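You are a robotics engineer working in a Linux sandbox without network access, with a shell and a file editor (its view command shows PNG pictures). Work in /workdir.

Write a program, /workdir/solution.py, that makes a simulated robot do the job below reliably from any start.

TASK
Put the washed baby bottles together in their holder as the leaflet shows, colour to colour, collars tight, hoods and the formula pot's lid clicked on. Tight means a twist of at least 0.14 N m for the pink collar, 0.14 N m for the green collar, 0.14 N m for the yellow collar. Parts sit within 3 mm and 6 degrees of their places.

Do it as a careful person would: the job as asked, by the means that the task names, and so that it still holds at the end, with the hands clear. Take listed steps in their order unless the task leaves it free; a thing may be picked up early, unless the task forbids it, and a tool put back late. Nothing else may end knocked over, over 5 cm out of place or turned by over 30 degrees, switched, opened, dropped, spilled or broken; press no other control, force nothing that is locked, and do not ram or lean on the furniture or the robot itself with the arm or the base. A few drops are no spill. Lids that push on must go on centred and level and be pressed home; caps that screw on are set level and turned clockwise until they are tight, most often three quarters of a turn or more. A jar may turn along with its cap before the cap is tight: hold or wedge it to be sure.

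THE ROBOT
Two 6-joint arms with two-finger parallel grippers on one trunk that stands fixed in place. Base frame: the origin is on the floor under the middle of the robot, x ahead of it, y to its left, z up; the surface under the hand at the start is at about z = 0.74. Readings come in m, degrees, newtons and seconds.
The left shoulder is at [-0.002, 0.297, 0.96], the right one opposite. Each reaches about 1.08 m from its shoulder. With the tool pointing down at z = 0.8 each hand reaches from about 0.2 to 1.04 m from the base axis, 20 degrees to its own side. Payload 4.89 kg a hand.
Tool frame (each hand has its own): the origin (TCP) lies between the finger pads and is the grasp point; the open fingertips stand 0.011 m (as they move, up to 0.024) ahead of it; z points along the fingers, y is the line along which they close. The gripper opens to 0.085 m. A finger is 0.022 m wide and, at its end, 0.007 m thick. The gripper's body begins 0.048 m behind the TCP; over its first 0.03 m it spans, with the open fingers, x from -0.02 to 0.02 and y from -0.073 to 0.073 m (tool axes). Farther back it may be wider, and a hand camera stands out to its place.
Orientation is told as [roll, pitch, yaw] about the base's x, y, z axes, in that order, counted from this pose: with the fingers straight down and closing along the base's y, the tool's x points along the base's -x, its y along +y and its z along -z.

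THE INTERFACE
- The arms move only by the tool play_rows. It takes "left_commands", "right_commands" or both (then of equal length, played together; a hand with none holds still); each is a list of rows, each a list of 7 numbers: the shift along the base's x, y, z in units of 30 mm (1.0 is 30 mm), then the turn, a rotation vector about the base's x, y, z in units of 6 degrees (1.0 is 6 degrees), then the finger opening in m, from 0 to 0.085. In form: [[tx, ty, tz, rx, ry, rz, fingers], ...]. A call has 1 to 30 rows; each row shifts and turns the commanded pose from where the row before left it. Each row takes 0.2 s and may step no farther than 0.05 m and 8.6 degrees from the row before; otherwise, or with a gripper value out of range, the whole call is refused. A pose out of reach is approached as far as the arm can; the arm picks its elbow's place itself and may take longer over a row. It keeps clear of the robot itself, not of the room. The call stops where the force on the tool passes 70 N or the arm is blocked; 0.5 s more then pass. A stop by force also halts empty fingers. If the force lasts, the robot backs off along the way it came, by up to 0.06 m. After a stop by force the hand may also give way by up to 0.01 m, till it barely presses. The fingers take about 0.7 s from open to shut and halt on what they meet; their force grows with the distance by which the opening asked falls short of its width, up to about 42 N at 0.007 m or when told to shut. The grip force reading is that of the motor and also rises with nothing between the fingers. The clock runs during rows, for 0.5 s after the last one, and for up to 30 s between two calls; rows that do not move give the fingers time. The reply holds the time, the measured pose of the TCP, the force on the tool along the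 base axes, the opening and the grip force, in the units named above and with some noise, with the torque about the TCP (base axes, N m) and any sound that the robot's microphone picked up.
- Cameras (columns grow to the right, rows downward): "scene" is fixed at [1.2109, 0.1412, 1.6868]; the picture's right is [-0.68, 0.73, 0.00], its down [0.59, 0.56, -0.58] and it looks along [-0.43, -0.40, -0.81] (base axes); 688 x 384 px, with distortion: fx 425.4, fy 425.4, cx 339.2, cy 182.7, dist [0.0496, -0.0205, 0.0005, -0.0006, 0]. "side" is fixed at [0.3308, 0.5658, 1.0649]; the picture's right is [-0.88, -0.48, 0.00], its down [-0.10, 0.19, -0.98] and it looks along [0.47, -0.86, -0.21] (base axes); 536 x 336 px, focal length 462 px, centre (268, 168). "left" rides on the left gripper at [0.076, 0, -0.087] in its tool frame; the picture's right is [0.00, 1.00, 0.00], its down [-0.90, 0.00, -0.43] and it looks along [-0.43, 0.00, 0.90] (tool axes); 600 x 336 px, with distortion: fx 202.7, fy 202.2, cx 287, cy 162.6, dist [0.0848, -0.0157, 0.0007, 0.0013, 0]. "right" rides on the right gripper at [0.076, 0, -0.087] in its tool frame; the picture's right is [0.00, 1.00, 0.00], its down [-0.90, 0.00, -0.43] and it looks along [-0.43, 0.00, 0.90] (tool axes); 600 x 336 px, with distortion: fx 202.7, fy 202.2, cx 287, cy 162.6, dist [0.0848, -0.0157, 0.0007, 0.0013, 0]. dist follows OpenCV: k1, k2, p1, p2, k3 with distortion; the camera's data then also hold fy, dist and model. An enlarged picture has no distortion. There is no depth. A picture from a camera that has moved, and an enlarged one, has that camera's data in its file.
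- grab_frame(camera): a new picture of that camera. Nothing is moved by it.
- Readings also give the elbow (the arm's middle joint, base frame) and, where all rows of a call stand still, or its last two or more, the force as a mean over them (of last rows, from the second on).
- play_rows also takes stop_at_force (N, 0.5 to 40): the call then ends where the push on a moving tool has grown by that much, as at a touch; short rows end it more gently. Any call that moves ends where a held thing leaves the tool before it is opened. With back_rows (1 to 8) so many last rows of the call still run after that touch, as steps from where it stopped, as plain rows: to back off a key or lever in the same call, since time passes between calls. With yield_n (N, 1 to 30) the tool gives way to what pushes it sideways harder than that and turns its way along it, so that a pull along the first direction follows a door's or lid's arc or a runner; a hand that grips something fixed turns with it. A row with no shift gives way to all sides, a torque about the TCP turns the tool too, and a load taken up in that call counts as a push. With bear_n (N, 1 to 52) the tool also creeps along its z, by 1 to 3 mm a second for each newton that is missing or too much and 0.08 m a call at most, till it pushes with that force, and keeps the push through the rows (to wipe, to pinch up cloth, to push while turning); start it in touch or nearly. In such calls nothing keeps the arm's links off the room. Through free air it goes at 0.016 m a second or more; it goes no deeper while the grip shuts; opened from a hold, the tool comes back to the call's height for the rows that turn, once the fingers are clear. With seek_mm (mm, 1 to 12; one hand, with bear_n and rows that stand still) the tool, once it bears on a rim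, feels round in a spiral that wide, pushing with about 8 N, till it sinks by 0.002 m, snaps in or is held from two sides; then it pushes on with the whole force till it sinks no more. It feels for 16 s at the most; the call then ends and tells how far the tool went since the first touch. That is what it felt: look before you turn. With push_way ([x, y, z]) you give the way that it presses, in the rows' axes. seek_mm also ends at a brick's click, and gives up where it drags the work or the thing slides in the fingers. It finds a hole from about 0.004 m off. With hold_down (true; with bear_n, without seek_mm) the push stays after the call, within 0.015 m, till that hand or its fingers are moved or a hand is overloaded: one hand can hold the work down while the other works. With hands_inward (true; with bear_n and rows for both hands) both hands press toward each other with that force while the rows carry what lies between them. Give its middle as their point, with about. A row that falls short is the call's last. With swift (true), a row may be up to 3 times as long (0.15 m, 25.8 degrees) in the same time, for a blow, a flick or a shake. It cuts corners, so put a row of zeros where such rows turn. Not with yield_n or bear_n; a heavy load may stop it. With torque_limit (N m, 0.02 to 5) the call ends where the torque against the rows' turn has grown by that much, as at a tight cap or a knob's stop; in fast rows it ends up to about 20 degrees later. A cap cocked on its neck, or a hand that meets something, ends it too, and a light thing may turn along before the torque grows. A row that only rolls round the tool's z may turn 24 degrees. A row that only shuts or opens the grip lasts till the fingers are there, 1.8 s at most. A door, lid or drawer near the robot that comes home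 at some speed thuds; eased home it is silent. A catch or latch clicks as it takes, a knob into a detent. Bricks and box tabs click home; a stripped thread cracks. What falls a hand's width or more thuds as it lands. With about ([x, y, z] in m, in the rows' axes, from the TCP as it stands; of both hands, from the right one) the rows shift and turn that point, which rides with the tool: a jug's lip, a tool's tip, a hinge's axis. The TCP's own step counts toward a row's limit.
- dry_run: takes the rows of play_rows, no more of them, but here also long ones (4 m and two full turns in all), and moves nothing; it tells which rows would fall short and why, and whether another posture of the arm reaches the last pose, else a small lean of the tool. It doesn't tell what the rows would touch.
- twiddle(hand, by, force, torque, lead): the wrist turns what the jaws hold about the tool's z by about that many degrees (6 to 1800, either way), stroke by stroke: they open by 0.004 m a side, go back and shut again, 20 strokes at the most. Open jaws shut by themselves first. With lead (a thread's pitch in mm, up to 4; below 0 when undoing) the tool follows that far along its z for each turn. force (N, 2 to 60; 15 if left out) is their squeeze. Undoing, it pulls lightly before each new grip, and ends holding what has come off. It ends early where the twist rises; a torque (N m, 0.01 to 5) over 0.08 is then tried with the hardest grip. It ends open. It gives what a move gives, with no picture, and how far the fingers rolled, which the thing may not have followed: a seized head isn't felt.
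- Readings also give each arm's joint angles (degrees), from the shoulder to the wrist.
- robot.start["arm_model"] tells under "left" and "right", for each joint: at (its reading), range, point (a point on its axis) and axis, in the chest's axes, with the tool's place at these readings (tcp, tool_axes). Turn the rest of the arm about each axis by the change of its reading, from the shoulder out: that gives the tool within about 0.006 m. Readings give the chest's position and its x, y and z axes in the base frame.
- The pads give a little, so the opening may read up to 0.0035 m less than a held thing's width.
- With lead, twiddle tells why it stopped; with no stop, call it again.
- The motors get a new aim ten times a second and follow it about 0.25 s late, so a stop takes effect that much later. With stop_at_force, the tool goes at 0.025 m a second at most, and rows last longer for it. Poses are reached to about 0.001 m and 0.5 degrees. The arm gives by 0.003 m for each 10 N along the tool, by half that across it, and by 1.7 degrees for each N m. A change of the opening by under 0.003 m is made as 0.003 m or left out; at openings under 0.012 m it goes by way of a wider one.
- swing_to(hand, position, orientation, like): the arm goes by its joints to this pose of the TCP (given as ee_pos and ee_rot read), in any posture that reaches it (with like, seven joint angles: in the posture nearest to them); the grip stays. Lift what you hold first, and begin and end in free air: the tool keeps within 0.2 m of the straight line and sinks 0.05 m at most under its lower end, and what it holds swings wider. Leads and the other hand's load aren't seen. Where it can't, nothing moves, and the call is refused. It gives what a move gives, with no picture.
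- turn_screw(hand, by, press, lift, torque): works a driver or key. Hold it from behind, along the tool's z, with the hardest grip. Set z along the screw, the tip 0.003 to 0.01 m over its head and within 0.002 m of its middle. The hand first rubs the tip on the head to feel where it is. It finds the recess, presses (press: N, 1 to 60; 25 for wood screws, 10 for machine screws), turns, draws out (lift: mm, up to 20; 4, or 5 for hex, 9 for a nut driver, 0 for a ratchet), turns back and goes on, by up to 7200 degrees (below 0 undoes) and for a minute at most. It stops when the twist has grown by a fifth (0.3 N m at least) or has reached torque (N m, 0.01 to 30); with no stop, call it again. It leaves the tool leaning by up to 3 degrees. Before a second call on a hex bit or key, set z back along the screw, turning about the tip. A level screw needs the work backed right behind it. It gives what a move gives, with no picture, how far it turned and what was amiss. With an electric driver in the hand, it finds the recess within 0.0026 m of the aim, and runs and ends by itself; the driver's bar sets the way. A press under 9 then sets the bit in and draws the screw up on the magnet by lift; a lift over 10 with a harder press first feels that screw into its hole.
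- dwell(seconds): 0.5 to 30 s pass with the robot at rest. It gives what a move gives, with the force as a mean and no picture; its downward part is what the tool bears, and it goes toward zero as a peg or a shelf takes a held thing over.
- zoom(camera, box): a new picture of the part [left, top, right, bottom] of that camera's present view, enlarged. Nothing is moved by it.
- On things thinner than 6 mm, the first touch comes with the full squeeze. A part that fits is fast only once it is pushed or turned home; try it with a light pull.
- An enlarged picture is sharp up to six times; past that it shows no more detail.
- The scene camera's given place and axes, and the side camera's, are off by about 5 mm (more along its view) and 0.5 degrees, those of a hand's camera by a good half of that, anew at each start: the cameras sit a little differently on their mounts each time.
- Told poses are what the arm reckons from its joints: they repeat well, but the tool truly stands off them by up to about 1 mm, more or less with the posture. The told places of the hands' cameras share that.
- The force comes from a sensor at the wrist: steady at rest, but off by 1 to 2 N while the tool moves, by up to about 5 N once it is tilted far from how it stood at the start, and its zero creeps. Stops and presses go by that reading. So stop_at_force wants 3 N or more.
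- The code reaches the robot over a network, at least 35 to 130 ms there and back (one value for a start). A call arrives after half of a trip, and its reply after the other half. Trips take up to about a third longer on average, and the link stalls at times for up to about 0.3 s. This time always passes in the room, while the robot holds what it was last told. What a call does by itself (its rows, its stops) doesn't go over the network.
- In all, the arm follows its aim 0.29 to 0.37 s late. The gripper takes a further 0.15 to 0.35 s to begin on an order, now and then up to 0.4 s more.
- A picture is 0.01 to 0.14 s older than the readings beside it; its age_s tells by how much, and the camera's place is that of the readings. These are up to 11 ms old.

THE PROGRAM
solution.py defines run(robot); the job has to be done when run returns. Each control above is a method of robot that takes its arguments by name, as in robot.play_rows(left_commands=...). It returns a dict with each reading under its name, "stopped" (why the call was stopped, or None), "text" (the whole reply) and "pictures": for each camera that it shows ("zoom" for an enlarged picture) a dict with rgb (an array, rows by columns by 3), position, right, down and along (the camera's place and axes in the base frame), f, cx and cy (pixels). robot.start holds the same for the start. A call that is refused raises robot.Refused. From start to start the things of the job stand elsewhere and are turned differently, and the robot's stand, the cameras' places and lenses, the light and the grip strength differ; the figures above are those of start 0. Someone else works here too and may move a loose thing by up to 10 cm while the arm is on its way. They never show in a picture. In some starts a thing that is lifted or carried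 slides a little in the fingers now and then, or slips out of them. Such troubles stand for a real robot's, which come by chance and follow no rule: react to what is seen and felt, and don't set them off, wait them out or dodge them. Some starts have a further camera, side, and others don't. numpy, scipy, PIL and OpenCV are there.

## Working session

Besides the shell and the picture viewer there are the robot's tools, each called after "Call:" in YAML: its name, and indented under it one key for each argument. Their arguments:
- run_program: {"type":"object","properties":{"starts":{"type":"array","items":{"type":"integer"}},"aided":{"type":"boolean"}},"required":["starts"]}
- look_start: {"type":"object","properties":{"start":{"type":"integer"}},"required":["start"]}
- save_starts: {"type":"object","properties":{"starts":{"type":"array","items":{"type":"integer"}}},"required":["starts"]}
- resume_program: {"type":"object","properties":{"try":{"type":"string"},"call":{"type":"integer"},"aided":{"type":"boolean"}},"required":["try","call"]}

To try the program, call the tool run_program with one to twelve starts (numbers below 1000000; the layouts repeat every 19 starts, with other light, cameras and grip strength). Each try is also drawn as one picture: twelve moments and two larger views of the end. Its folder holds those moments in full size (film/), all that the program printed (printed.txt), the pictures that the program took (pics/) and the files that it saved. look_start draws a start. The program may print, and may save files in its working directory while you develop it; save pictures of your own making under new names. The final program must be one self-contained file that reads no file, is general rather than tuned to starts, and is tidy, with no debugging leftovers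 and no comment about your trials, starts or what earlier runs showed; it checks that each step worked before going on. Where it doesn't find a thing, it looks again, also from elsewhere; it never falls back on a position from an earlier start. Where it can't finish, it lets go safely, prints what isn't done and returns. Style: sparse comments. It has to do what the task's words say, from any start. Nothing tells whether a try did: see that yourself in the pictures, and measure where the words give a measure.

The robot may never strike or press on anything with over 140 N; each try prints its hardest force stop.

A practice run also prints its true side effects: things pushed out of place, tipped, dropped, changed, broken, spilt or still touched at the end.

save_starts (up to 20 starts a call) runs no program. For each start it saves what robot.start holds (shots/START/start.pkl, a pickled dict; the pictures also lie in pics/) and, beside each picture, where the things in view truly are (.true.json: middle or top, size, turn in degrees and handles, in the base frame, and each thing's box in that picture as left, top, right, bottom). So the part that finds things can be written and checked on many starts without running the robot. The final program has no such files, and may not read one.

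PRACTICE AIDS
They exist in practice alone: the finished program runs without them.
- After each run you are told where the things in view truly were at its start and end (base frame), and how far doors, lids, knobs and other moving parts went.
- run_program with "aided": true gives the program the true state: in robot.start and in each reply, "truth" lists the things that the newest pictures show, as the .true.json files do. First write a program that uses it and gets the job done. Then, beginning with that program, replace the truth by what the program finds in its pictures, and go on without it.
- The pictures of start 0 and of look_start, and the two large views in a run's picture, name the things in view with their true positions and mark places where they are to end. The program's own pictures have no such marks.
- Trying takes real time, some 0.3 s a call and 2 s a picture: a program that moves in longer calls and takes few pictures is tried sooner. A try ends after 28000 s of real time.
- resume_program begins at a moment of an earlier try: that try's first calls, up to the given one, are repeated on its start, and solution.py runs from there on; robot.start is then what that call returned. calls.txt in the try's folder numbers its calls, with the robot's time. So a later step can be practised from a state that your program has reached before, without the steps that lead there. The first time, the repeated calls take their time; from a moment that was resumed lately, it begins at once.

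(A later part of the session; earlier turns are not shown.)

```bash
cd /workdir; cat src/b.py
```

```text
# ---------------------------------------------------------------- seeing

CHROMA = np.array([[0.866, -0.866, 0], [0.5, 0.5, -1]], np.float32)
# Hue, its spread and the least saturation, once the table is taken as white.
COLOURS = {'pink': (1, 36, 0.14), 'amber': (66, 22, 0.27), 'yellow': (80, 15, 0.27), 'green': (171, 42, 0.14),
           'blue': (242, 20, 0.25), 'purple': (286, 22, 0.2)}
# Collars are deeper in colour than this, the other parts of their colour paler.
DEEP = {'pink': 0.335, 'green': 0.35, 'yellow': 0.515, 'amber': 0.52}
# The hue that parts amber from yellow.
AMBER_LIMIT = 70.5
# Radii between which the closed end of a part is flat.
FACES = {'collar': (0.0152, 0.019), 'lid': (0.004, 0.0235), 'pot': (0.008, 0.0228)}


class View:
    def __init__(self, picture, mount=np.eye(4), white=None):
        rgb = np.asarray(picture['rgb'], np.float32)
        self.size = np.array(rgb.shape[1::-1])
        u, _, v = np.linalg.svd(np.array([picture['right'], picture['down'], picture['along']], float).T)
        self.told = pose(picture['position'], u @ v)
        self.focal = np.array([picture['f'], picture.get('fy', picture['f'])], float)
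        self.centre = np.array([picture['cx'], picture['cy']], float)
        self.lens = np.array(picture.get('dist', np.zeros(5)), float)
        self.open = np.ones(rgb.shape[:2], np.uint8)
        self.remount(mount)
        self.white = self.table_colour(rgb) if white is None else white
        self.image = rgb / self.white.astype(np.float32)
        self.chroma = self.image @ CHROMA.T

    def table_colour(self, rgb):
        x, y = np.meshgrid(np.arange(0.45, 0.8, 0.006), np.arange(-0.55, 0.2, 0.006))
        points = np.c_[x.ravel(), y.ravel(), np.full(x.size, TABLE)]
        pixels = np.stack([self.sample(rgb[..., k], points) for k in range(3)], -1)
        pixels = pixels[pixels.min(1) > 0] if pixels.any() else rgb.reshape(-1, 3) + 1
        pixels = pixels[pixels.mean(1) >= 0.6 * np.percentile(pixels.mean(1), 80)]
        white = np.median(pixels, 0)
        for _ in range(3):
            off = norm((pixels / white) @ CHROMA.T)
            white = np.median(pixels[off <= np.percentile(off, 70)], 0)
        return white

    def remount(self, mount):
        T = self.told @ mount
        self.eye, self.axes = T[:3, 3], T[:3, :3]

    def project(self, points):
        c = (points - self.eye) @ self.axes
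        x, y = (np.clip(c[..., k] / np.maximum(c[..., 2], 1e-3), -2.2, 2.2) for k in (0, 1))
        k1, k2, p1, p2 = self.lens[:4]
        r = np.minimum(x * x + y * y, 3.2)
        radial = 1 + k1 * r + k2 * r * r
        return np.stack([x * radial + 2 * p1 * x * y + p2 * (r + 2 * x * x),
                         y * radial + p1 * (r + 2 * y * y) + 2 * p2 * x * y], -1) * self.focal + self.centre

    def onto(self, pixel, height):
        flat = cv2.undistortPoints(((pixel - self.centre) / self.focal).reshape(1, 1, 2), np.eye(3), self.lens)
        ray = self.axes @ np.append(flat.ravel(), 1)
        return self.eye + ray * (height - self.eye[2]) / min(ray[2], -1e-3)

    def sample(self, image, points):
        uv = self.project(points)
        return map_coordinates(image, [uv[..., 1], uv[..., 0]], order=1, cval=0)

    def pixel(self, point):
        return norm(point - self.eye) / self.focal[0]

    def cover(self, centres, radii):
        """Marks what the given spheres hide."""
        ring = np.array([[np.cos(a), np.sin(a), 0] for a in np.arange(12) * np.pi / 6]) @ self.axes.T
        for centre, radius in zip(centres, radii):
            if (centre - self.eye) @ self.axes[:, 2] > 1.5 * radius:
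                cv2.fillConvexPoly(self.open, self.project(centre + radius * ring).astype(np.int32), 0)

    def without(self, parts):
        """The same view, blind where these parts are."""
        view = copy(self)
        view.open = self.open * (1 - self.silhouette(parts))
        return view

    def silhouette(self, parts):
        mask = np.zeros_like(self.open)
        for part in parts:
            mask |= paint(project_circles(self, part), self.size)
        return cv2.dilate(mask, np.ones((5, 5)))

    def tint(self, colour):
        hue = np.radians(COLOURS[colour][0])
        return self.chroma @ np.float32([np.cos(hue), np.sin(hue)]), self.chroma @ np.float32([-np.sin(hue), np.cos(hue)])

    def segment(self):
        chroma = cv2.GaussianBlur(self.chroma, (0, 0), 0.7)
        self.hue, strength = np.degrees(np.arctan2(chroma[..., 1], chroma[..., 0])), norm(chroma)
        self.saturation = strength / (cv2.GaussianBlur(self.image.max(-1), (0, 0), 0.7) + 0.02)
        self.masks = {}
        for colour, (middle, spread, least) in COLOURS.items():
            mask = (np.abs((self.hue - middle + 180) % 360 - 180) < spread) & (self.saturation > least) & (strength > 0.06)
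            self.masks[colour] = cv2.morphologyEx(mask.astype(np.uint8) * self.open, cv2.MORPH_CLOSE, np.ones((3, 3)))
        self.unexplained = self.open.copy()

    def filling(self, part):
        """The share of the part's silhouette that shows its colour."""
        self.segment()
        inside = paint(project_circles(self, part), self.size) * self.open
        return (inside * self.masks[part.colour]).sum() / (inside.sum() + 1)

    def hide(self, T, half, colours=COLOURS):
        """Behind a block nothing can be told, except where one of the colours shows in front of it."""
        corners = apply(T, half * np.array([(x, y, z) for x in (-1, 1) for y in (-1, 0, 1) for z in (0, 1)]))
        if ((corners - self.eye) @ self.axes[:, 2]).min() > 0.02:
            block = cv2.fillConvexPoly(np.zeros_like(self.open), cv2.convexHull(self.project(corners).astype(np.int32)), 1)
            self.unexplained[block > sum(self.masks[colour] for colour in colours)] = 0

    def explain(self, parts):
        self.unexplained[self.silhouette(parts) > 0] = 0


def project_circles(view, part):
    a = np.arange(24) * np.pi / 12
    r, z = part.profile().T[:, :, None]
    return view.project(apply(part.frame, np.stack([r * np.cos(a), r * np.sin(a), z + 0 * a], -1)))


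def paint(circles, size):
    mask = np.zeros(size[::-1], np.uint8)
    circles = (circles * 8).astype(np.int32)
    for a, b in zip(circles[:-1], circles[1:]):
        cv2.fillConvexPoly(mask, cv2.convexHull(np.r_[a, b]), 1, shift=3)
    return mask


def window(image, low, high, stride):
    out = np.zeros((high - low)[::-1] * stride, np.float32)
    low, high = low * stride, high * stride
    a, b = np.maximum(low, 0), np.minimum(high, image.shape[::-1])
    if (b > a).all():
        out[a[1] - low[1]:b[1] - low[1], a[0] - low[0]:b[0] - low[0]] = image[a[1]:b[1], a[0]:b[0]]
    return np.ascontiguousarray(out[::stride, ::stride])


def match(view, part, search=2):
    """Slides the part's silhouette over its colour: the best score, the share in sight, the part moved there."""
    circles = project_circles(view, part)
    if (circles.max((0, 1)) < 0).any() or (circles.min((0, 1)) > view.size).any() or np.ptp(circles, axis=(0, 1)).max() > 400:
        return 0.0, 0.0, part
    stride = max(1, int(np.ptp(circles, axis=(0, 1)).min() / 18), search // 8)
    circles, search, cell = circles / stride, -(-search // stride), stride * view.pixel(part.middle)
    band = int(max(2, 0.005 / cell))
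    low, high = circles.min((0, 1)).astype(int) - band - 1, circles.max((0, 1)).astype(int) + band + 2
    inner = paint(circles - low, high - low).astype(np.float32)
    outer = cv2.dilate(inner, cv2.getStructuringElement(cv2.MORPH_ELLIPSE, (2 * band + 1,) * 2)) - inner
    if part.kind in ('collar', 'bottle'):
        bore = circles[-1 if (view.eye - part.middle) @ part.axis > 0 else 0] - low
        cv2.fillConvexPoly(inner, np.round(bore.mean(0) + 0.75 * (bore - bore.mean(0))).astype(np.int32), 0)
    known = window(view.unexplained, low - search, high + search, stride)
    colour = window(view.masks[part.colour], low - search, high + search, stride) * known
    filled, seen, spilt, around = (cv2.matchTemplate(image, template, cv2.TM_CCORR)
                                   for template in (inner, outer) for image in (colour, known))
    share = np.abs(seen) / max(inner.sum(), 1)
    score = filled / (seen + 1) - spilt / (around + 1)
    row, column = np.unravel_index(np.argmax(score * np.sqrt(share)), score.shape)
    shift, best = np.array([column, row]) - search, float(score[row, column])
    inside = inner * colour[row:row + inner.shape[0], column:column + inner.shape[1]] > 0
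    if part.colour in DEEP and inside.any():
        depth, hue = (np.median(window(image, low + shift, high + shift, stride)[inside])
                      for image in (view.saturation, view.hue))
        best -= np.clip(5 * (depth - DEEP[part.colour]) * (-1 if part.kind == 'collar' else 1), 0, 0.3)
        best -= np.clip(0.08 * (hue - AMBER_LIMIT) * {'amber': 1, 'yellow': -1}.get(part.colour, 0), 0, 0.4)
    moved = view.onto(view.project(part.middle) + shift * stride, part.middle[2])
    return best, float(share[row, column]), part.copy(moved - part.middle)


def outline(view, part):
    """Points on the part's outer silhouette, with their outward normals."""
    eye = (view.eye - part.foot) @ part.frame[:3, :3]
    profile = np.r_[[[0, part.hidden]], part.profile(), [[0, part.length]]]
    step = np.diff(profile, axis=0)
    normal = np.c_[step[:, 1], -step[:, 0]] / norm(step)[:, None]
    bearing = np.arctan2(eye[1], eye[0])
    facing = (profile[:-1, 0] * normal[:, 0] - normal[:, 1] * (eye[2] - profile[:-1, 1])) / \
        (normal[:, 0] * norm(eye[:2]) + 1e-12)
    half = np.arccos(np.clip(facing, -1, 1))
    points, normals = [], []
    for k, (r, z) in enumerate(profile[:-1]):
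        if abs(facing[k]) < 1:
            n = int(norm(step[k]) / 0.0015) + 1
            side = profile[k] + np.outer((np.arange(n) + 0.5) / n, step[k])
            for a in (bearing - half[k], bearing + half[k]):
                spread = np.array([[np.cos(a), np.sin(a), 0], [0, 0, 1]])
                points.append(side @ spread)
                normals.append(np.tile(normal[k] @ spread, (n, 1)))
        if k > (part.hidden > 0) and step[k - 1, 0] * step[k, 1] > step[k - 1, 1] * step[k, 0]:
            a = np.linspace(-np.pi, np.pi, int(r * 4000), endpoint=False)
            a = a[(np.abs(a) < half[k]) != (np.abs(a) < half[k - 1])] + bearing
            radial = np.c_[np.cos(a), np.sin(a), 0 * a]
            rim = r * radial + z * UP
            across = np.cross(np.cross(UP, radial), rim - eye)
            out, up = normal[k] + normal[k - 1]
            across *= np.sign((across * (out * radial + up * UP)).sum(1))[:, None]
            points.append(rim)
            normals.append(across / (norm(across)[:, None] + 1e-12))
    points, normals = apply(part.frame, np.concatenate(points)), np.concatenate(normals) @ part.frame[:3, :3].T
    free = (1 - paint(project_circles(view, part), view.size)) * view.open
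    beside = view.sample(free, points + max(0.0012, 1.8 * view.pixel(part.middle)) * normals) > 0
    return points[beside], normals[beside]


def edges(view, part, reach):
    """Outline points, their normals, how far out the colour really ends there, and how many were tried."""
    points, normals = outline(view, part)
    step, flank = max(0.6 * view.pixel(part.middle), 0.0002), 3
    n = int(reach / step) + flank + 2
    t = np.arange(-n, n + 1) * step
    lines = points[:, None] + normals[:, None] * t[:, None]
    along, across = (view.sample(image, lines) for image in view.tint(part.colour))
    along = np.maximum(along, 0)
    drop = (along[:, :-2] - along[:, 2:])[:, flank - 1:len(t) - flank - 1]
    first = np.argmax(drop * np.exp(-0.5 * (t[flank:-flank] / reach) ** 2), 1)
    row = np.arange(len(points))
    ramp = along[row[:, None], first[:, None] + np.arange(2 * flank + 1)]
    inside, outside = ramp[:, :1], ramp[:, -1:]
    level = np.clip((ramp - outside) / np.maximum(inside - outside, 1e-3), 0.25, 0.75) * 2 - 0.5
    offsets = t[first] + (level.sum(1) - 0.5) * step
    good = (inside[:, 0] > 0.1) & (outside[:, 0] < 0.45 * inside[:, 0])
    good &= np.abs(across[row, first]) < 0.6 * inside[:, 0]
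    good &= view.sample(view.open, lines[row, first + 2 * flank]) > 0
    return points[good], normals[good], offsets[good], len(points)


def robust_step(J, offsets, scale, so_far, sigma):
    """Least squares that shrugs off strays and keeps the summed steps within about sigma."""
    J, x = J * sigma / scale, np.zeros(len(sigma))
    for _ in range(8):
        weight = 1 / (1 + (J @ x - offsets / scale) ** 2)
        x = np.linalg.solve((J.T * weight) @ J + np.eye(len(x)), (J.T * weight) @ offsets / scale - so_far / sigma)
    return x * sigma


def fit(views, part, sigma, axes=np.eye(3), pivot=0.0, reaches=(0.006, 0.004, 0.002, 0.0012)):
    """Lays the part's outline on its edges, by shifts and turns along axes. Gives it and the share that fits."""
    part, sigma, total = part.copy(), np.append(np.maximum(sigma, 1e-6), 5e-5), np.zeros(7)
    for reach in reaches:
        found = [edges(view, part, reach) for view in views]
        points, normals, offsets = (np.concatenate([f[k] for f in found]) for k in range(3))
        if len(points) < 12:
            return part, 0.0
        centre = part.at(pivot)
        J = np.c_[normals @ axes, np.cross(points - centre, normals) @ axes, np.ones(len(points))]
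        x = robust_step(J, offsets, reach / 4, total, sigma)
        total[:6] += x[:6]
        axis = turn(axes @ x[3:6]) @ part.axis
        part.move(centre + axes @ x[:3] - pivot * axis, axis)
    near = max(0.0006, 0.5 * views[0].pixel(part.middle))
    return part, (np.abs(J @ x - offsets) < near).sum() / sum(f[3] for f in found)


def stances(part):
    """A standing cap or cup looks much the same either way up."""
    return [part, part.flipped()] if abs(part.axis[2]) > 0.9 and part.kind in ('hood', *FACES) else [part]


def thickest(part):
    return 0.0815 if part.kind == 'tube' else part.length / 2


def perched(part):
    """Whether the part is raised or tilted by something that it rests on."""
    tilt = min([0, 180, LYING.get(part.kind, 90)] + [95] * (part.kind == 'tube'), key=lambda t: abs(t - np.degrees(part.tilt)))
    return abs(tilt - np.degrees(part.tilt)) > 8 or part.middle[2] > resting(part.kind, '', part.middle, tilt).middle[2] + 0.004


def fit_resting(views, part):
    pivot, reaches = thickest(part), (0.008, 0.005, 0.003, 0.002, 0.0012)
    if abs(part.axis[2]) < 0.9:
        if not perched(part):
            part = resting(part.kind, part.colour, part.middle, np.degrees(part.tilt), part.heading)
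        return fit(views, part, [0.01, 0.01, 0.0005, 0, 0, 0.3], rot(2, part.heading), pivot, reaches)
    fits = [fit(views, way, [0.01, 0.01, 0, 0, 0, 0], pivot=pivot, reaches=reaches) for way in stances(part)]
    best, share = fits[-1] if fits[-1][1] > fits[0][1] + 0.15 else fits[0]
    return part.copy(best.middle - part.middle), share


AXES = np.array([rot(2, heading) @ rot(1, tilt) @ UP for tilt in np.radians(np.arange(0, 181, 15))
                 for heading in np.linspace(0, 2 * np.pi, int(23 * np.sin(tilt)) + 1, endpoint=False)])


def coverage(view, parts, spot, points):
    """For each part, shifted from the spot to each point: the area of its colour covered, less the area missed."""
    stride = max(1, int(0.003 / view.pixel(spot)))
    signed = view.masks[parts[0].colour] * np.float32(2) - view.open
    shifts = np.round((view.project(points) - view.project(spot)) / stride).astype(int)
    least, most, areas = shifts.min(0), shifts.max(0), []
    for part in parts:
        circles = project_circles(view, part) / stride
        low, high = circles.min((0, 1)).astype(int) - 1, circles.max((0, 1)).astype(int) + 2
        template = paint(circles - low, high - low).astype(np.float32)
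        covered = cv2.matchTemplate(window(signed, low + least, high + most, stride), template, cv2.TM_CCORR)
        areas.append(covered[tuple((shifts - least).T[::-1])])
    return np.array(areas) * (stride * view.pixel(spot)) ** 2


def fit_freely(views, kind, colour, spot):
    """The poses near the spot, at any height and tilt, that suit the views best, each with the share that fits."""
    pivot = thickest(Part(kind, colour, spot))
    parts = [Part(kind, colour, spot - pivot * axis, axis) for axis in AXES]
    points = spot + 0.005 * np.mgrid[-6:7, -6:7, -8:9].reshape(3, -1).T
    areas = sum(coverage(view, parts, spot, points) for view in views)
    merit = areas.max(1)
    for _ in range(6):
        k = np.argmax(merit)
        merit[AXES @ AXES[k] > 0.9] = -1
        yield fit(views, parts[k].copy(points[np.argmax(areas[k])] - spot), [0.01] * 3 + [0.2] * 3, pivot=pivot,
                  reaches=(0.008, 0.006, 0.004, 0.003, 0.002, 0.0012))


def steepness(eye, part):
    return (eye - part.middle)[2] / norm(eye - part.middle)


def hollow(view, part):
    """Whether the end that a standing part turns up is its open one, which is unevenly lit."""
    a = np.arange(48) * np.pi / 24
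    circles = np.linspace(*FACES[part.kind], 20)[:, None, None] * np.stack([np.cos(a), np.sin(a), 0 * a], -1)
    light = np.median(view.sample(view.image.max(-1), part.middle + UP * part.length / 2 + circles), 1)
    return light.min() < 0.75 * light.max()


def vent_hole(views, tube):
    """Where the dark hole in the top of an upright vent tube is; None if it does not show."""
    disc = np.mgrid[-0.006:0.006:25j, -0.006:0.006:25j, 0:0:1j].reshape(3, -1).T
    disc = tube.at(tube.length) + disc[norm(disc) < 0.006]
    light = [view.sample(view.image.max(-1), disc) for view in views if view.sample(view.open, disc).all()]
    dark = sum(np.maximum(0.65 - layer / np.percentile(layer, 60), 0) for layer in light)
    return dark @ disc / dark.sum() if np.sum(dark) > 2 else None


def rings(holder):
    return [Part('ring', colour, apply(holder, np.array([[0, y, HOLDER[2]]]))[0]) for colour, y in WELLS.items()]


CELL = 0.0025
GRID = np.stack(np.meshgrid(np.arange(0.3, 1.15, CELL), np.arange(-0.75, 0.5, CELL), [TABLE], indexing='ij'), -1)[:, :, 0]
RADII = np.hypot(*np.mgrid[-17:18, -17:18]) * CELL


def contrast(layer, on, beside):
    return cv2.filter2D(layer, -1, (on / on.sum() - beside / beside.sum()).astype(np.float32))


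def best_row(maps, places, widest):
    """The pose at which marks at these places along y show best in their maps, and how well (0 to 1)."""
    best = (None, -1.0)
    for yaw in np.radians(np.arange(-widest, widest + 1, 1.5)):
        score = np.mean([np.roll(layer, (round(d * np.sin(yaw) / CELL), round(-d * np.cos(yaw) / CELL)), (0, 1))
                         for layer, d in zip(maps, places)], 0)
        i = np.unravel_index(np.argmax(score), score.shape)
        if score[i] > best[1]:
            best = (pose(GRID[i], rot(2, yaw)), score[i])
    return best


def spot_holder(views):
    on, beside = np.abs(RADII - 0.029) < 0.003, np.abs(np.abs(RADII - 0.029) - 0.009) < 0.003
    maps = []
    for colour in WELLS:
        tints = (view.tint(colour) for view in views)
        layers = [view.sample(np.clip((along - np.abs(across)) / 0.12, 0, 1), GRID + UP * HOLDER[2])
                  for view, (along, across) in zip(views, tints)]
        maps.append(np.max([contrast(layer, on, beside) for layer in layers], 0))
    return best_row(maps, WELLS.values(), 40)


def spot_rack(views):
    """Finds the tube rack by its three dark holes."""
    total, count = 0, 1
    for view in views:
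        grey, seen = (view.sample(image, GRID + UP * RACK[2]) for image in (view.image.max(-1), view.open))
        seen = cv2.erode(seen, np.ones((11, 11)))
        spot = contrast(np.clip(1 - grey / 0.6, 0, 1), RADII < 0.003, np.abs(RADII - 0.01) < 0.003)
        total, count = total + seen * spot, count + seen
    return best_row([total / count] * 3, RACK_HOLES, 90)


def spot_leaflet(views, room, y0, y1):
    """How far behind the holder a leaflet stands: where the views agree best on its print."""
    y, up = np.meshgrid(np.arange(y0 + 0.02, y1 - 0.02, 0.004), np.arange(0.03, 0.28, 0.004))
    face = np.c_[up.ravel() * np.sin(LEAFLET_LEAN), y.ravel(), up.ravel() * np.cos(LEAFLET_LEAN)]
    points = apply(room, face + LEAFLET_FEET[:, None, None] * [1, 0, 0])
    prints = []
    for view in views:
        fine, coarse = (cv2.GaussianBlur(view.image[..., 1], (0, 0), blur) for blur in (1, 6))
        prints.append(view.sample(np.clip(fine - coarse, -0.1, 0.1) * cv2.erode(view.open, np.ones((15, 15))), points))
    return LEAFLET_FEET[np.argmax((np.sum(prints, 0) ** 2 - np.sum(np.square(prints), 0)).sum(1))]


def fit_holder(views, holder, mount, find_holder=True, find_mount=False):
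    """The holder's pose and the camera's mount from the holder's rings, and the share of the rings that fits."""
    sigma = np.r_[np.array([0.02, 0.02, 0.1]) * find_holder, np.repeat([0.003, 0.005], 3) * find_mount, 0.0003] + 1e-7
    total = np.zeros(10)
    for reach in (0.008, 0.006, 0.004, 0.002, 0.0015, 0.0012):
        J, offsets, tried = [], [], 1
        for view in views:
            for ring in rings(holder):
                points, normals, offset, count = edges(view, ring, reach)
                J.append(np.c_[normals[:, :2], np.cross(points - holder[:3, 3], normals)[:, 2], -normals @ view.axes,
                               -np.cross(points - view.eye, normals) @ view.axes, np.ones(len(points))])
                offsets.append(offset)
                tried += count
        J, offsets = np.concatenate(J), np.concatenate(offsets)
        if len(J) < 30:
            return holder, mount, 0.0
        x = robust_step(J, offsets, reach / 4, total, sigma)
        total[:9] += x[:9]
        holder = pose(holder[:3, 3] + [x[0], x[1], 0], rot(2, x[2]) @ holder[:3, :3])
        mount = mount @ pose(x[3:6], turn(x[6:9]))
        for view in views:
            view.remount(mount)
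    return holder, mount, (np.abs(J @ x - offsets) < 0.0007).sum() / tried
```

```bash
cd /workdir; sed -n 1,300p src/c.py
```

```text
# ---------------------------------------------------------------- what is where

def sort_of(kind, well):
    return kind, OWN_COLOURS.get(kind, well)


def resting_tilts(kind, fallen):
    if kind == 'tube':
        return [LYING[kind], 95, 0] + [180] * fallen
    return [0] + [LYING.get(kind, 90)] * fallen


class World:
    def __init__(self, holder):
        self.holder = self.room = holder
        self.rack = None
        self.loose, self.fitted, self.disproved = [], {}, []
        self.furnish([LEAFLET_FEET[0]] * len(LEAFLETS))

    def furnish(self, leaflet_feet):
        self.furniture = [box(self.room, *sizes) for sizes in WALLS + CLUTTER] + [
            box(self.room @ pose([x, 0, 0], rot(1, LEAFLET_LEAN)), 0, 0.2, y0, y1, LEAFLET_LENGTH)
            for x, (y0, y1) in zip(leaflet_feet, LEAFLETS)]

    def seat(self, kind, well):
        foot = apply(self.holder, np.array([[0, WELLS[well], SEATS[kind]]]))[0]
        under = self.fitted.get((CARRIERS.get(kind), well))
        if under:
            foot[:2] = under.foot[:2]
        return Part(*sort_of(kind, well), foot)

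    def move_holder(self, holder):
        move = holder @ np.linalg.inv(self.holder)
        self.holder, self.fitted = holder, {step: part.carried(move) for step, part in self.fitted.items()}

    def stack(self, well):
        return [part for (_, where), part in self.fitted.items() if where == well]

    def fixtures(self):
        return self.furniture + self.blocks()

    def blocks(self):
        return [(T, size * [0.5, 0.5, 1]) for T, size in ((self.rack, RACK), (self.holder, HOLDER)) if T is not None]

    def solids(self, but=()):
        parts = [part for part in self.loose + list(self.fitted.values()) if part not in but]
        return self.fixtures() + [solid for part in parts for solid in part.solids()]

    def inland(self, points):
        """How far inside the table's edges the points are."""
        local = ((points - self.room[:3, 3]) @ self.room[:3, :3])[..., :2]
        return np.minimum(local - TABLE_EDGES[0], TABLE_EDGES[1] - local).min(-1)

    def possible(self, part):
        refuted = sum(other.kind == part.kind and norm(other.middle - part.middle) < 0.03 for other in self.disproved)
        if refuted > 1 or self.inland(part.middle) < 0:
            return False
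        if part.kind == 'tube':
            propped = gap(part.at(np.linspace(0, 0.06, 7)[:, None]), self.solids()).min() < 0.015
            return gap(part.at(0.08), self.fixtures()) > 0 and (propped or part.tilt < 1.5)
        return gap(np.append(part.middle[:2], TABLE + 0.01), self.fixtures()) > 0.005

    def in_sight(self, eye, point, parts=()):
        line = point + np.linspace(0.03, 0.7, 40)[:, None] * (eye[..., None, :] - point)
        return gap(line, self.fixtures() + [solid for part in parts for solid in part.solids()]).min(-1) > 0

    def alike(self, sort):
        return [part for part in self.loose if part.sort == sort]

    def needed(self):
        return Counter(sort_of(*step) for step in STEPS if step not in self.fitted)

    def support(self, views, part, least_share=0.55):
        """How well the part shows in the views that can see its place (None if none can), and those views."""
        scores, weights, seeing = [], [], []
        for view in views:
            score, share = max(match(view, way)[:2] for way in stances(part))
            if share > least_share and self.in_sight(view.eye, part.at(0.8 * part.length)):
                scores.append(score)
                weights.append(share ** 3 / view.pixel(part.middle))
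                seeing.append(view)
        return np.average(scores, weights=weights) if scores else None, seeing

    def guesses(self, view, wanted, fallen):
        for kind, colour in wanted:
            _, _, stats, centres = cv2.connectedComponentsWithStats(view.masks[colour] * view.unexplained)
            for (_, _, width, height, area), centre in zip(stats[1:], centres[1:]):
                if area < 30 or area * view.pixel(view.onto(centre, TABLE)) ** 2 < 0.0003:
                    continue
                tried = []
                for tilt in resting_tilts(kind, fallen):
                    spot = view.onto(centre, resting(kind, colour, np.zeros(3), tilt).middle[2])
                    if self.inland(spot) < -0.03 or gap(spot, self.fixtures()) < -0.025:
                        continue
                    for heading in np.radians(np.arange(0, 360, 15) if tilt % 180 else [0]):
                        part = resting(kind, colour, spot, tilt, heading)
                        if kind == 'tube':
                            part = part.copy(view.onto(centre, part.at(0.068)[2]) - part.at(0.068))
                        score, share, part = match(view, part, int(max(width, height, 0.05 / view.pixel(spot)) / 3))
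                        tried.append((score * share ** 0.5, part))
                tried.sort(key=lambda t: -t[0])
                for score, part in tried[:3]:
                    if score > max(0.3, tried[0][0] - 0.08):
                        part = match(view, part, 5)[2]
                        if self.possible(part) and self.in_sight(view.eye, part.at(0.8 * part.length)):
                            yield fit_resting([view], part)[0] if abs(part.axis[2]) < 0.9 else part

    def observe(self, views):
        """Brings the list of loose parts up to date with these views, and returns the parts that they show."""
        for view in views:
            view.segment()
            for block in self.blocks():
                view.hide(*block)
            view.hide(*box(self.room, *TAP_BOARD), set(COLOURS) - {'amber'})
            view.explain([*self.fitted.values(), *rings(self.holder)])
        needed, found = self.needed(), []

        def missing(others=()):
            return sorted(needed - Counter(part.sort for part in found + list(others)))

        def unseen(least=0.35):
            left = [(part, self.support(views, part)[0]) for part in self.loose if not touching(part, found)]
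            return [part for part, score in left if part.sort in missing() and (score is None or score > least)]

        def keep(part):
            found.append(part)
            for view in views:
                view.explain([part])

        def accept(guesses, enough, least_fit):
            rated = []
            for guess in guesses:
                score, seeing = self.support(views, guess)
                if seeing and score > enough:
                    part, share = fit_resting(seeing, guess)
                    part.certainty = score
                    if share >= least_fit:
                        rated.append((score + share - 0.3 * (part.kind != 'tube' and abs(part.axis[2]) < 0.9), guess, part))
            for _, guess, part in sorted(rated, key=lambda r: -r[0]):
                if touching(guess, found) or (self.support(views, guess)[0] or 0) < enough:
                    continue
                if part.sort in missing(p for p in unseen() if norm(p.middle - part.middle) > 0.13):
                    keep(part)

        def accept_glimpsed(parts):
            for part in parts:
                seeing = self.support(views, part, 0.2)[1]
                part, share = fit_resting(seeing, part) if seeing else (part, 0)
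                score = self.support(seeing, part, 0.2)[0] or 0
                if score + 2 * share > 1.7 and part.sort in missing():
                    part.certainty = score
                    keep(part)

        accept(self.loose, 0.75, 0.6)
        accept_glimpsed(unseen(1))
        for view in views:
            accept(list(self.guesses(view, missing(), False)), 0.75, 0.6)
        wanted = missing(unseen(1))
        guesses = [guess for view, fallen in product(views, (False, True)) for guess in self.guesses(view, wanted, fallen)]
        accept(self.loose + guesses, 0.5, 0.1)
        accept_glimpsed(unseen())
        self.loose = found + unseen()
        return found

    def bare(self, views, known):
        """The views, blind where the fitted and these loose parts are."""
        views = [view.without([*self.fitted.values(), *known]) for view in views]
        for view in views:
            view.segment()
        return views

    def patches(self, views, colour, near):
        """Places over the table where the views agree on something of this colour, the likeliest first."""
        points = (GRID[::4, ::4, None] + np.arange(0.015, 0.11, 0.01)[:, None] * UP).reshape(-1, 3)
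        points, votes = points[(self.inland(points) > 0) & (gap(points, self.furniture) > 0.012)], 0
        for view in views:
            backdrop = view.eye + (points - view.eye) * (TABLE - view.eye[2]) / (points[:, 2:] - view.eye[2])
            plain = (self.inland(backdrop) > 0) & (gap(backdrop, self.furniture) > 0.005)
            blur = 0.008 / view.pixel(np.append(view.eye[:2], TABLE))
            votes += plain * view.sample(cv2.GaussianBlur(view.masks[colour] - np.float32(0.35) * view.open, (0, 0), blur), points)
        merit = np.where(votes > 0.15, votes, 0) / (0.15 + norm(points - near))
        while merit.max() > 0:
            spot = points[np.argmax(merit)]
            merit[norm((points - spot)[:, :2]) < 0.08] = 0
            yield spot

    def could_rest(self, part, others):
        """Whether the part would touch something here without reaching into it."""
        skin, parts = part.skin(), [solid for other in [*others, *self.fitted.values()] for solid in other.solids()]
        in_well = WELL_RADIUS - np.min([norm((skin - ring.foot)[:, :2]) for ring in rings(self.holder)], 0)
        room = [gap(skin, self.furniture + parts), np.maximum(gap(skin, self.blocks()), in_well), skin[:, 2] - TABLE]
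        return -0.009 < np.min(room) < 0.005

    def pin_down(self, views, sort, spot, known):
        """Notes the part near the spot, which may rest on or against something, and tells whether there is one."""
        seen, known = self.observe(views), [part for part in known if part.sort == sort]
        doubtful = [part for part in self.alike(sort) if norm(part.middle - spot) < 0.08 and not touching(part, known)]
        others = [part for part in self.loose if part not in doubtful]
        views, best = self.bare(views, others), first(part for part in doubtful if part in seen)
        to_beat = max(0.45, 0.1 + (fit_resting(views, best)[1] if best else 0))
        note('  flat', best and versus(None, best), to_beat)
        for middle in islice(self.patches(views, sort[1], spot), 1):
            for part, share in fit_freely(views, *sort, middle):
                if share > 0.3: note('    free', share, self.could_rest(part, others), perched(part), np.array([v.filling(part) for v in views]), versus(None, part))
                if self.could_rest(part, others) and share + 0.03 * part.axis[2] > to_beat:
                    best, to_beat = part, share + 0.03 * part.axis[2]
        self.loose = others + ([best] if best else [])
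        note('  pinned', best and (perched(best), best.middle, versus(None, best)))
        return best is not None


def touching(part, others):
    points = part.at(np.linspace(0.2, 0.8, 4)[:, None] * part.length)
    return gap(points, [solid for other in others for solid in other.solids()]).min() < 0.006


# ---------------------------------------------------------------- planning

SPINS = np.radians(np.arange(0, 360, 10))
SLANTS = np.radians(np.r_[np.arange(-180, 180, 5), -7.5, -2.5, 2.5, 7.5])
PAD_SPHERES, FINGER_SPHERES = 8, 16
# How far over its seat a part meets the work on its way down.
ENTRIES = {'bottle': 0.027, 'tube': 0.08, 'teat': 0.038, 'collar': 0.052, 'hood': 0.041, 'pot': 0.027, 'lid': 0.038}
LEAN, DRAG = np.radians(10), 0.04
# The clearance wanted round the hand's somewhat roomy model, and what will do where there is no other way.
MARGINS = (0.003, -0.002, -0.005)
PARKED = {'right': pose([0.38, -0.34, 1.13], tool_axes(0)), 'left': pose([0.36, 0.64, 1.13], tool_axes(0.5))}

# A way to hold a part, with the slants that it allows; side is -1 where the part's foot points up, and skew is
# the angle by which the closing fingers have to swing the part round.
Bite = namedtuple('Bite', 'reach width opening slants side skew', defaults=(SLANTS, 1, 0.0))
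Plan = namedtuple('Plan', 'hand part bite slant grasp goal place fits cost')
# Two more ways to get a vent tube out of a tight spot: by its stem, or by the faces of its flange.
STEM_BITES = [Bite(reach, 0.008, 0.021, SLANTS[np.abs(SLANTS) > 1.2]) for reach in (0.042, 0.028)]
PINCH = Bite(0.0815, 0.003, 0.018, np.array([0, np.pi]))
PINCHES = [PINCH._replace(skew=skew) for skew in np.radians([0, 10, -10, 20, -20])]


def bites(part, any_way=False):
    reach, width = BITES[part.kind]
    ways = [Bite(reach, width, max(width, 2 * part.radius) + slack) for slack in (0.02, 0.009)]
    if part.axis[2] < -0.7 and part.kind == 'tube':
        return STEM_BITES[::-1] if any_way else []
    if part.axis[2] < -0.7:
        return [bite._replace(reach=part.length - reach, side=-1) for bite in ways]
    return [ways[0], *STEM_BITES, ways[1], *PINCHES] if any_way and part.kind == 'tube' else ways


def hold(bite, spin, slant):
    """The tool's pose in the frame of a part that it holds, slanted against the part's axis."""
    slant = np.asarray(slant, float)
    if bite.width == PINCH.width:
        R = rot(2, spin) @ rot(0, np.pi / 2 + bite.skew) @ rot(2, slant)
        rim = bite.reach * UP + 0.0138 * rot(2, spin)[..., 1]
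        return pose(rim - fingertip(bite.width) * R[..., 2], R)
    sin, cos = np.sin(slant), np.cos(slant)
    contact = np.stack([0.006 * bite.side * sin, 0 * sin, fingertip(bite.width) - 0.007 + 0 * sin], -1)
    lead = 0.007 * np.abs(cos) + (0.011 - 0.006 * np.abs(sin)) * np.abs(sin)
    R = tool_axes(spin, slant)
    return pose((bite.reach + bite.side * lead)[..., None] * UP - np.einsum('...ij,...j->...i', R, contact), R)


def end_on(part, slant):
    """Whether the camera would have a vent tube's flange in front of its stem."""
    return (part.kind == 'tube') & (slant < -0.2) & (slant > -1.2)


def standoff(part):
    """How far to draw the open hand back until it is clear of the part."""
    return max(0.03, part.length - BITES[part.kind][0]) + 0.03


def lift(part):
    return 0.08 if part.kind == 'tube' and abs(part.axis[2]) > 0.9 else 0.04 if perched(part) else 0.03


def letting_go(bite):
    return bite._replace(opening=max(bite.opening - 0.008, bite.width + 0.009), skew=0.0)


def settled(part):
    """The part as it will rest once it is let go."""
    spot = part.foot + rot(2, part.heading)[:, 0] * part.radius * (np.cos(part.tilt) - 1)
    return resting(part.kind, part.colour, spot) if part.tilt < 1.2 else part


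class Planner:
    def __init__(self, world, joints):
        self.world, self.joints = world, joints
        self.least, self.random, self.failed = MARGINS[0], np.random.default_rng(0), []

    def setbacks(self, T):
        """How often something has gone wrong at about these poses."""
        return sum((norm(T[..., :3, 3] - P[:3, 3]) < 0.13) & ((T[..., :3, :3] * P[:3, :3]).sum((-1, -2)) > 2.85)
                   for P in self.failed)

    def obstacles(self, hand, but=(), parked=True):
        other = 'left' if hand == 'right' else 'right'
```

```bash
cd /workdir; sed -n 300,550p src/c.py
```

```text
        other = 'left' if hand == 'right' else 'right'
        T, centres, _ = forward(other, inverse(other, PARKED[other]) if parked else self.joints(other))
        centres = [centres[k] for k in (1, 2, 4, 5, 9)] + [backed(T, d)[:3, 3] for d in (0.04, 0.12)]
        shoulder = pose(SHOULDER * MIRROR[other]), np.array([0.22, 0.4])
        return self.world.solids(but) + [(pose(c), np.array([0.14, 0.13])) for c in centres] + [shoulder, *TRUNK]

    def spheres(self, hand, q, opening, load=None):
        T, centres, radii = forward(hand, q)
        spheres = gripper_spheres(opening) if load is None else np.r_[gripper_spheres(opening), load]
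        return np.concatenate([apply(T, spheres[:, :3]), centres], -2), np.r_[spheres[:, 3], radii]

    def room_for(self, hand, poses, opening, work=()):
        """The least clearance over the first axis of poses. Only the fingers may come close to the work."""
        q = inverse(hand, poses)
        room = np.full(poses.shape[1:-2], -1.0)
        reached = np.isfinite(q).all((0, -1))
        if reached.any():
            centres, radii = self.spheres(hand, q[:, reached], opening)
            free = gap(centres, self.obstacles(hand, work)) - radii
            free[..., PAD_SPHERES:] = np.minimum(free, centres[..., 2] - radii - TABLE)[..., PAD_SPHERES:]
            close = gap(centres, [solid for part in work for solid in part.solids()]) - radii
            free[..., FINGER_SPHERES:] = np.minimum(free, 2 * close + 0.006)[..., FINGER_SPHERES:]
            room[reached] = free.min((0, -1))
        return room, q[0]

    def ways(self, hand, part, bite, slants, rise, work):
        """The cost, the wrist's roll and the pose for each slant and spin of the hand round a part."""
        T = part.frame @ hold(bite, SPINS, slants[:, None])
        tips = np.array([(x, y * (bite.opening / 2 + 0.007), fingertip(bite.width)) for x in (-0.011, 0.011) for y in (-1, 1)])
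        tips = apply(T, tips)
        floor = TABLE + HOLDER[2] * (gap(tips * [1, 1, 0] + TABLE * UP, self.world.blocks()[-1:]) < 0)
        sunk = np.maximum(floor + 0.0015 - tips[..., 2], 0).max(-1)
        T, steep = shifted(T, sunk[..., None] * UP), np.arccos(-T[..., 2, 2].clip(-1, 1))
        fair = (np.abs(T[..., 2, 1]) < 0.51) & (steep < np.radians(63)) & (sunk < 0.0025)
        room, q = np.full(fair.shape, -1.0), np.zeros(fair.shape + (6,))
        if fair.any():
            P = T[fair]
            path = [P, backed(P, standoff(part) / 2), backed(P, standoff(part)), shifted(P, UP * rise)]
            room[fair], q[fair] = self.room_for(hand, np.stack(path), bite.opening, work)
        crowding = np.where(room > self.least, 1.5 * np.maximum(0, 1 - room / 0.02) ** 2, np.inf)
        cost = crowding + 4 * steep ** 2 + 2 * steep + 6 * T[..., 2, 1] ** 2 + self.setbacks(T)
        return cost, np.nan_to_num(q[..., 5]), T

    def plan(self, hand, part, bite, goals, steepest=np.pi, stack=None):
        """The best way to take the part and put it at the first goal that allows one."""
        slants = bite.slants[np.abs(bite.slants) <= steepest + 1e-6]
        before, roll, T = self.ways(hand, part, bite, slants, lift(part), [part])
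        usable = np.isfinite(before).any(1)
        before, roll, T, slants = before[usable], roll[usable], T[usable], slants[usable]
        before += 0.03 * np.abs(roll - self.joints(hand)[5])
        before[end_on(part, slants)] += 3
        rise, work = 0.03 + (0 if stack is None else ENTRIES[part.kind]), [part] + (stack or [])
        for goal in goals if usable.any() else ():
            after, roll_after, P = self.ways(hand, goal, letting_go(bite), slants, rise, work)
            total = before[:, :, None] + after[:, None, :] + 0.03 * np.abs(roll[:, :, None] - roll_after[:, None, :])
            if stack and part.kind == 'collar':
                total = before[:, :, None] + after[:, None, :] + 0.06 * (roll_after[:, None, :] + np.pi)
            k, i, j = np.unravel_index(np.argmin(total), total.shape)
            if np.isfinite(total[k, i, j]):
                return Plan(hand, part, bite, slants[k], T[k, i], goal, P[k, j], stack is not None, total[k, i, j])
        return None

    def putting_down(self, plan, well):
        """The plan changed so that the part, which is in the hand, goes onto the table."""
        for goal in chain(self.free_places(plan.part, well), [plan.part]):
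            cost, roll, T = (a[0] for a in self.ways(plan.hand, goal, letting_go(plan.bite), np.array([plan.slant]), 0.03, []))
            cost += 0.03 * np.abs(roll - self.joints(plan.hand)[5])
            if np.isfinite(cost.min()):
                return plan._replace(goal=goal, place=T[np.argmin(cost)], fits=False)
        raise Trouble('there is no place to put the part down')

    def fitting(self, part, well):
        """How the right hand can bring the part straight to its seat."""
        steepest = np.radians(55 if part.kind == 'tube' else 15)
        goals, stack = [self.world.seat(part.kind, well)], self.world.stack(well)
        return first(self.plan('right', part, bite, goals, steepest, stack) for bite in bites(part))

    def openness(self, spots, part):
        """How much room there is at these places on the table, and how handy they are."""
        spots = spots * [1, 1, 0] + UP * (TABLE + 0.01)
        room = np.minimum(gap(spots, self.world.solids([part])), 0.6 * self.world.inland(spots))
        return room, np.minimum(room, 0.09) - 0.08 * norm(spots[:, :2] - [0.58, -0.15])

    def open_spots(self, part):
        """Places on the table with room round them, handiest first."""
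        x, y = np.meshgrid(np.arange(0.36, 0.92, 0.02), np.arange(-0.5, 0.2, 0.02))
        spots = np.c_[x.ravel(), y.ravel(), np.full(x.size, TABLE)]
        room, merit = self.openness(spots, part)
        merit[room < 0.045] = -np.inf
        while np.isfinite(merit.max()):
            spot = spots[np.argmax(merit)]
            merit[norm(spots - spot) < 0.05] = -np.inf
            yield spot

    def handy(self, part, well):
        """Whether the right hand could fit the part from where it rests, or else set it upright."""
        if part.kind != 'tube' and part.tilt > 1:
            goals = [resting(part.kind, part.colour, part.middle, tilt, part.heading) for tilt in (0, RIGHTING[part.kind])]
            return self.plan('right', part, bites(part)[0], goals) is not None
        plan = self.fitting(part, well)
        return plan is not None and not end_on(part, plan.slant)

    def free_places(self, part, well):
        """Ways to set the part down that bring it a step nearer to being fitted."""
        kind, lying = part.kind, LYING.get(part.kind, 90)
        tilts = [lying] if kind == 'tube' or part.axis[2] < -0.7 else [0, RIGHTING[kind], lying] if part.tilt > 1 else [0]
        if kind == 'lid' and part.axis[2] < -0.7:
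            tilts.insert(0, LID_FLIP)
        spots, solids = list(islice(self.open_spots(part), 10)), self.world.solids([part])
        for tilt, spot in product(tilts, spots):
            if tilt == lying or self.handy(resting(kind, part.colour, spot), well):
                for heading in np.radians((180, 135, 225, 90, 270, 45, 315, 0) if tilt else [0]):
                    goal = resting(kind, part.colour, spot, tilt, heading)
                    clear = gap(apply(goal.frame, goal.spheres()[:, :3]), solids).min() > 0.025
                    if clear and (tilt != lying or self.handy(goal, well)):
                        yield goal

    def staging(self, part, well):
        """How either hand can set the part down where it is easier to take."""
        return first(self.plan(hand, part, bite, self.free_places(part, well)) for bite in bites(part, True) for hand in MIRROR)

    def graspable(self, part, loose, fitted):
        """Whether a hand could get at the part if these others were about."""
        world = copy(self.world)
        world.loose, world.fitted = loose, fitted
        ways = Planner(world, self.joints).ways
        return any(np.isfinite(ways(hand, part, bite, bite.slants, lift(part), [part])[0]).any()
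                   for hand in MIRROR for bite in bites(part, True))

    def clearing(self, part, well):
        """How to move one of the loose parts that hem this one in."""
        near = [other for other in self.world.loose if other is not part and norm(other.middle - part.middle) < 0.16]
        if self.graspable(part, [], self.world.fitted) and not self.graspable(part, near, self.world.fitted):
            return first(self.staging(other, well) for other in sorted(near, key=lambda o: norm(o.middle - part.middle)))
        return None

    def best(self, parts, well):
        """The best way to fit one of the parts, or else to move it or what hems it in to a handier place."""
        for self.least in MARGINS:
            plans = [plan for plan in (self.fitting(part, well) for part in parts if not perched(part)) if plan]
            plan = min(plans, key=lambda p: p.cost) if plans else first(self.staging(part, well) for part in parts)
            if plan is None and self.least < 0:
                plan = first(self.clearing(part, well) for part in parts)
            if plan:
                return plan
        return None

    def dragging(self, part):
        """How shut fingers can drag the part by its top towards open table: the hand, its pose and the shift."""
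        skin, solids, shifts = part.skin(), self.world.solids([part]), DRAG * rot(2, SPINS[::3])[:, :, 0]
        merit = self.openness(part.middle + 2 * shifts, part)[1]
        merit += np.minimum(gap(skin + shifts[:, None], solids).min(1) - min(gap(skin, solids).min(), 0), 0) * 10
        for k, share, hand in product(np.argsort(-merit)[:4], (0.5, 0.7, 0.3), MIRROR):
            near = norm((skin - part.at(share * part.length))[:, :2]) < 0.011
            top = np.append(part.at(share * part.length)[:2], skin[near, 2].max())
            T = self.pressing(hand, top - 0.1 * shifts[k], 0.0, [part], 60, shifts[k])
            if T is not None:
                return hand, T, shifts[k]
        raise Trouble('there is no way to get at the part')

    def leaned(self, T, collar, angle):
        """The pose T after its bottle has been leaned in the well, towards the shoulder."""
        axis = np.cross(UP, SHOULDER - collar.foot)
        return turned(T, turn(angle * axis / norm(axis)), np.append(collar.foot[:2], TABLE + 0.019))

    def stroke(self, collar, work):
        """A long clockwise stroke round a collar, at a small slant: its first pose and its length."""
        bite, angles, options = bites(collar)[1], np.radians(np.arange(0, 360, 5)), []
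        for slant in np.radians([0, 5, -5, 10, -10, 15, -15]):
            upright = pose(collar.foot) @ hold(bite, -angles, slant + 0 * angles)
            path = [shifted(upright, UP * 0.012), upright, backed(upright, 0.055), [self.leaned(T, collar, LEAN) for T in upright]]
            free = self.room_for('right', np.array(path), bite.opening + 0.002, work)[0] > 0.003
            runs = [np.argmin(np.r_[np.roll(free, -k), False]) - 1 for k in range(len(free))]
            if max(runs) * angles[1] > np.radians(35):
                options.append((min(max(runs) * angles[1], 1.8) - 3 * abs(slant), upright[np.argmax(runs)], max(runs) * angles[1]))
        if not options:
            raise Trouble('there is no room to turn the collar')
        return max(options, key=lambda option: option[0])[1:]

    def pressing(self, hand, point, opening, work, steepest=20, shift=0.0, edge=0.011):
        """A pose in which the fingertips rest round the point; if they are slanted, this far from their middle."""
        slants, spins = (a.ravel() for a in np.meshgrid(np.radians(np.arange(-steepest, steepest + 1, 4)), SPINS))
        R = tool_axes(spins, slants)
        tips = np.c_[edge * np.sign(slants.round(3)), 0 * slants, 0 * slants + fingertip(opening)]
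        T = pose(point - np.einsum('nij,nj->ni', R, tips), R)
        room, q = self.room_for(hand, np.stack([T, shifted(T, UP * 0.05), shifted(T, shift)]), opening, work)
        cost = np.where(room > 0.003, 20 * np.abs(slants) + np.abs(q[:, 5] - self.joints(hand)[5]) / 6, np.inf)
        return T[np.argmin(cost + self.setbacks(T))] if np.isfinite(cost.min()) else None

    def viewpoint(self, hand, point, distance, yaw, earlier=()):
        """A pose from which the hand's camera shows the point freely, and from another side than earlier views."""
        turns, slants = np.meshgrid(np.radians(np.arange(-90, 91, 15)), np.radians(np.arange(-30, 51, 5)))
        R = tool_axes(yaw + turns.ravel(), slants.ravel())
        eyes = point - distance * R @ [-0.19, 0, 0.98]
        T = pose(eyes - R @ CAMERA, R)
        cost = np.where(self.room_for(hand, T[None], 0.085)[0] > 0.03, (np.abs(turns) + 2 * np.abs(slants + 0.04)).ravel(), np.inf)
        cost += 3 * ~self.world.in_sight(eyes, point + 0.005 * UP) + self.setbacks(T)
        if earlier:
            apart = np.min([norm(eyes - view.eye) for view in earlier], 0) / distance
            cost += 3 * ~self.world.in_sight(eyes, point, self.world.fitted.values()) - 6 * np.minimum(apart, 0.8)
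        return T[np.argmin(cost)] if np.isfinite(cost.min()) else None

    def route(self, hand, goal, opening, load=None):
        """Joint angles along a free way to the goal pose, high over the table between its ends."""
        start, end = self.joints(hand), inverse(hand, goal)
        if np.isnan(end).any():
            raise Trouble('a pose is out of reach')
        solids, widening = self.obstacles(hand, parked=False), 0.2

        def measure(q):
            centres, radii = self.spheres(hand, q, opening, load)
            return (gap(centres, solids) - radii).min(-1), (centres[..., 2] - radii).min(-1) - TABLE, centres[:, 0]

        end_room, end_height, end_tips = measure(np.array([start, end]))

        def free(a, b):
            room, height, tips = measure(np.linspace(a, b, int(np.abs(b - a).max() / 0.03) + 2))
            away = tips[:, None] - end_tips
            wanted = np.minimum(0.025, (np.minimum(end_room, 0.7 * end_room) - 0.001 + widening * norm(away)).min(1))
            high = np.minimum(0.125, (end_height - 0.012 + norm(away[..., :2])).min(1))
            inside = load is None or self.world.inland(tips).min() > min(widening / 2, *self.world.inland(end_tips) - 0.02)
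            return inside and (room > wanted).all() and (height > high).all()

        def stations(q, scatter):
            T = forward(hand, q)[0]
            inward = (SHOULDER * MIRROR[hand] + 0.15 * MIRROR[hand] * [0, 1, 0] - T[:3, 3]) * [1, 1, 0]
            poses = [shifted(T, UP * up + inward / norm(inward) * back)
                     for up in (0.05, 0.11, 0.18) for back in (0, 0.06, 0.16)] + [backed(T, 0.07), backed(T, 0.15)]
            options = [*inverse(hand, np.array(poses)), *np.clip(q + self.random.normal(0, 0.25, (scatter, 6)), *JOINT_RANGE)]
            return [q, *islice((p for p in options if np.isfinite(p).all() and free(q, p)), 14)]

        if free(start, end):
            return [start, end]
        homes = [np.append(inverse(hand, pose([x, y * MIRROR[hand][1], 1.08], tool_axes(0)))[:5], roll)
                 for x, y in ((0.5, -0.25), (0.65, -0.2)) for roll in (start[5], end[5])]
        for scatter, widening in ((0, 0.2), (300, 0.08), (600, 0.0)):
            early, late, known = stations(start, scatter), stations(end, scatter), {}
            for middles in ([[]], [[h] for h in homes] + [homes[:2], homes[2:]]):
                paths = [[start, a, *m, b, end] for a in early for b in late for m in middles]
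                paths.sort(key=lambda p: np.abs(np.diff(p, axis=0) * [1, 1, 0.7, 0.3, 0.3, 0.1]).sum())
                for path in paths[:400]:
                    legs = [(a, b, a.tobytes() + b.tobytes()) for a, b in zip(path[1:-2], path[2:-1])]
                    if all(known[key] if key in known else known.setdefault(key, free(a, b)) for a, b, key in legs):
                        return path
        raise Trouble('there is no free way for the arm')


def first(options):
    return next((option for option in options if option is not None), None)
```

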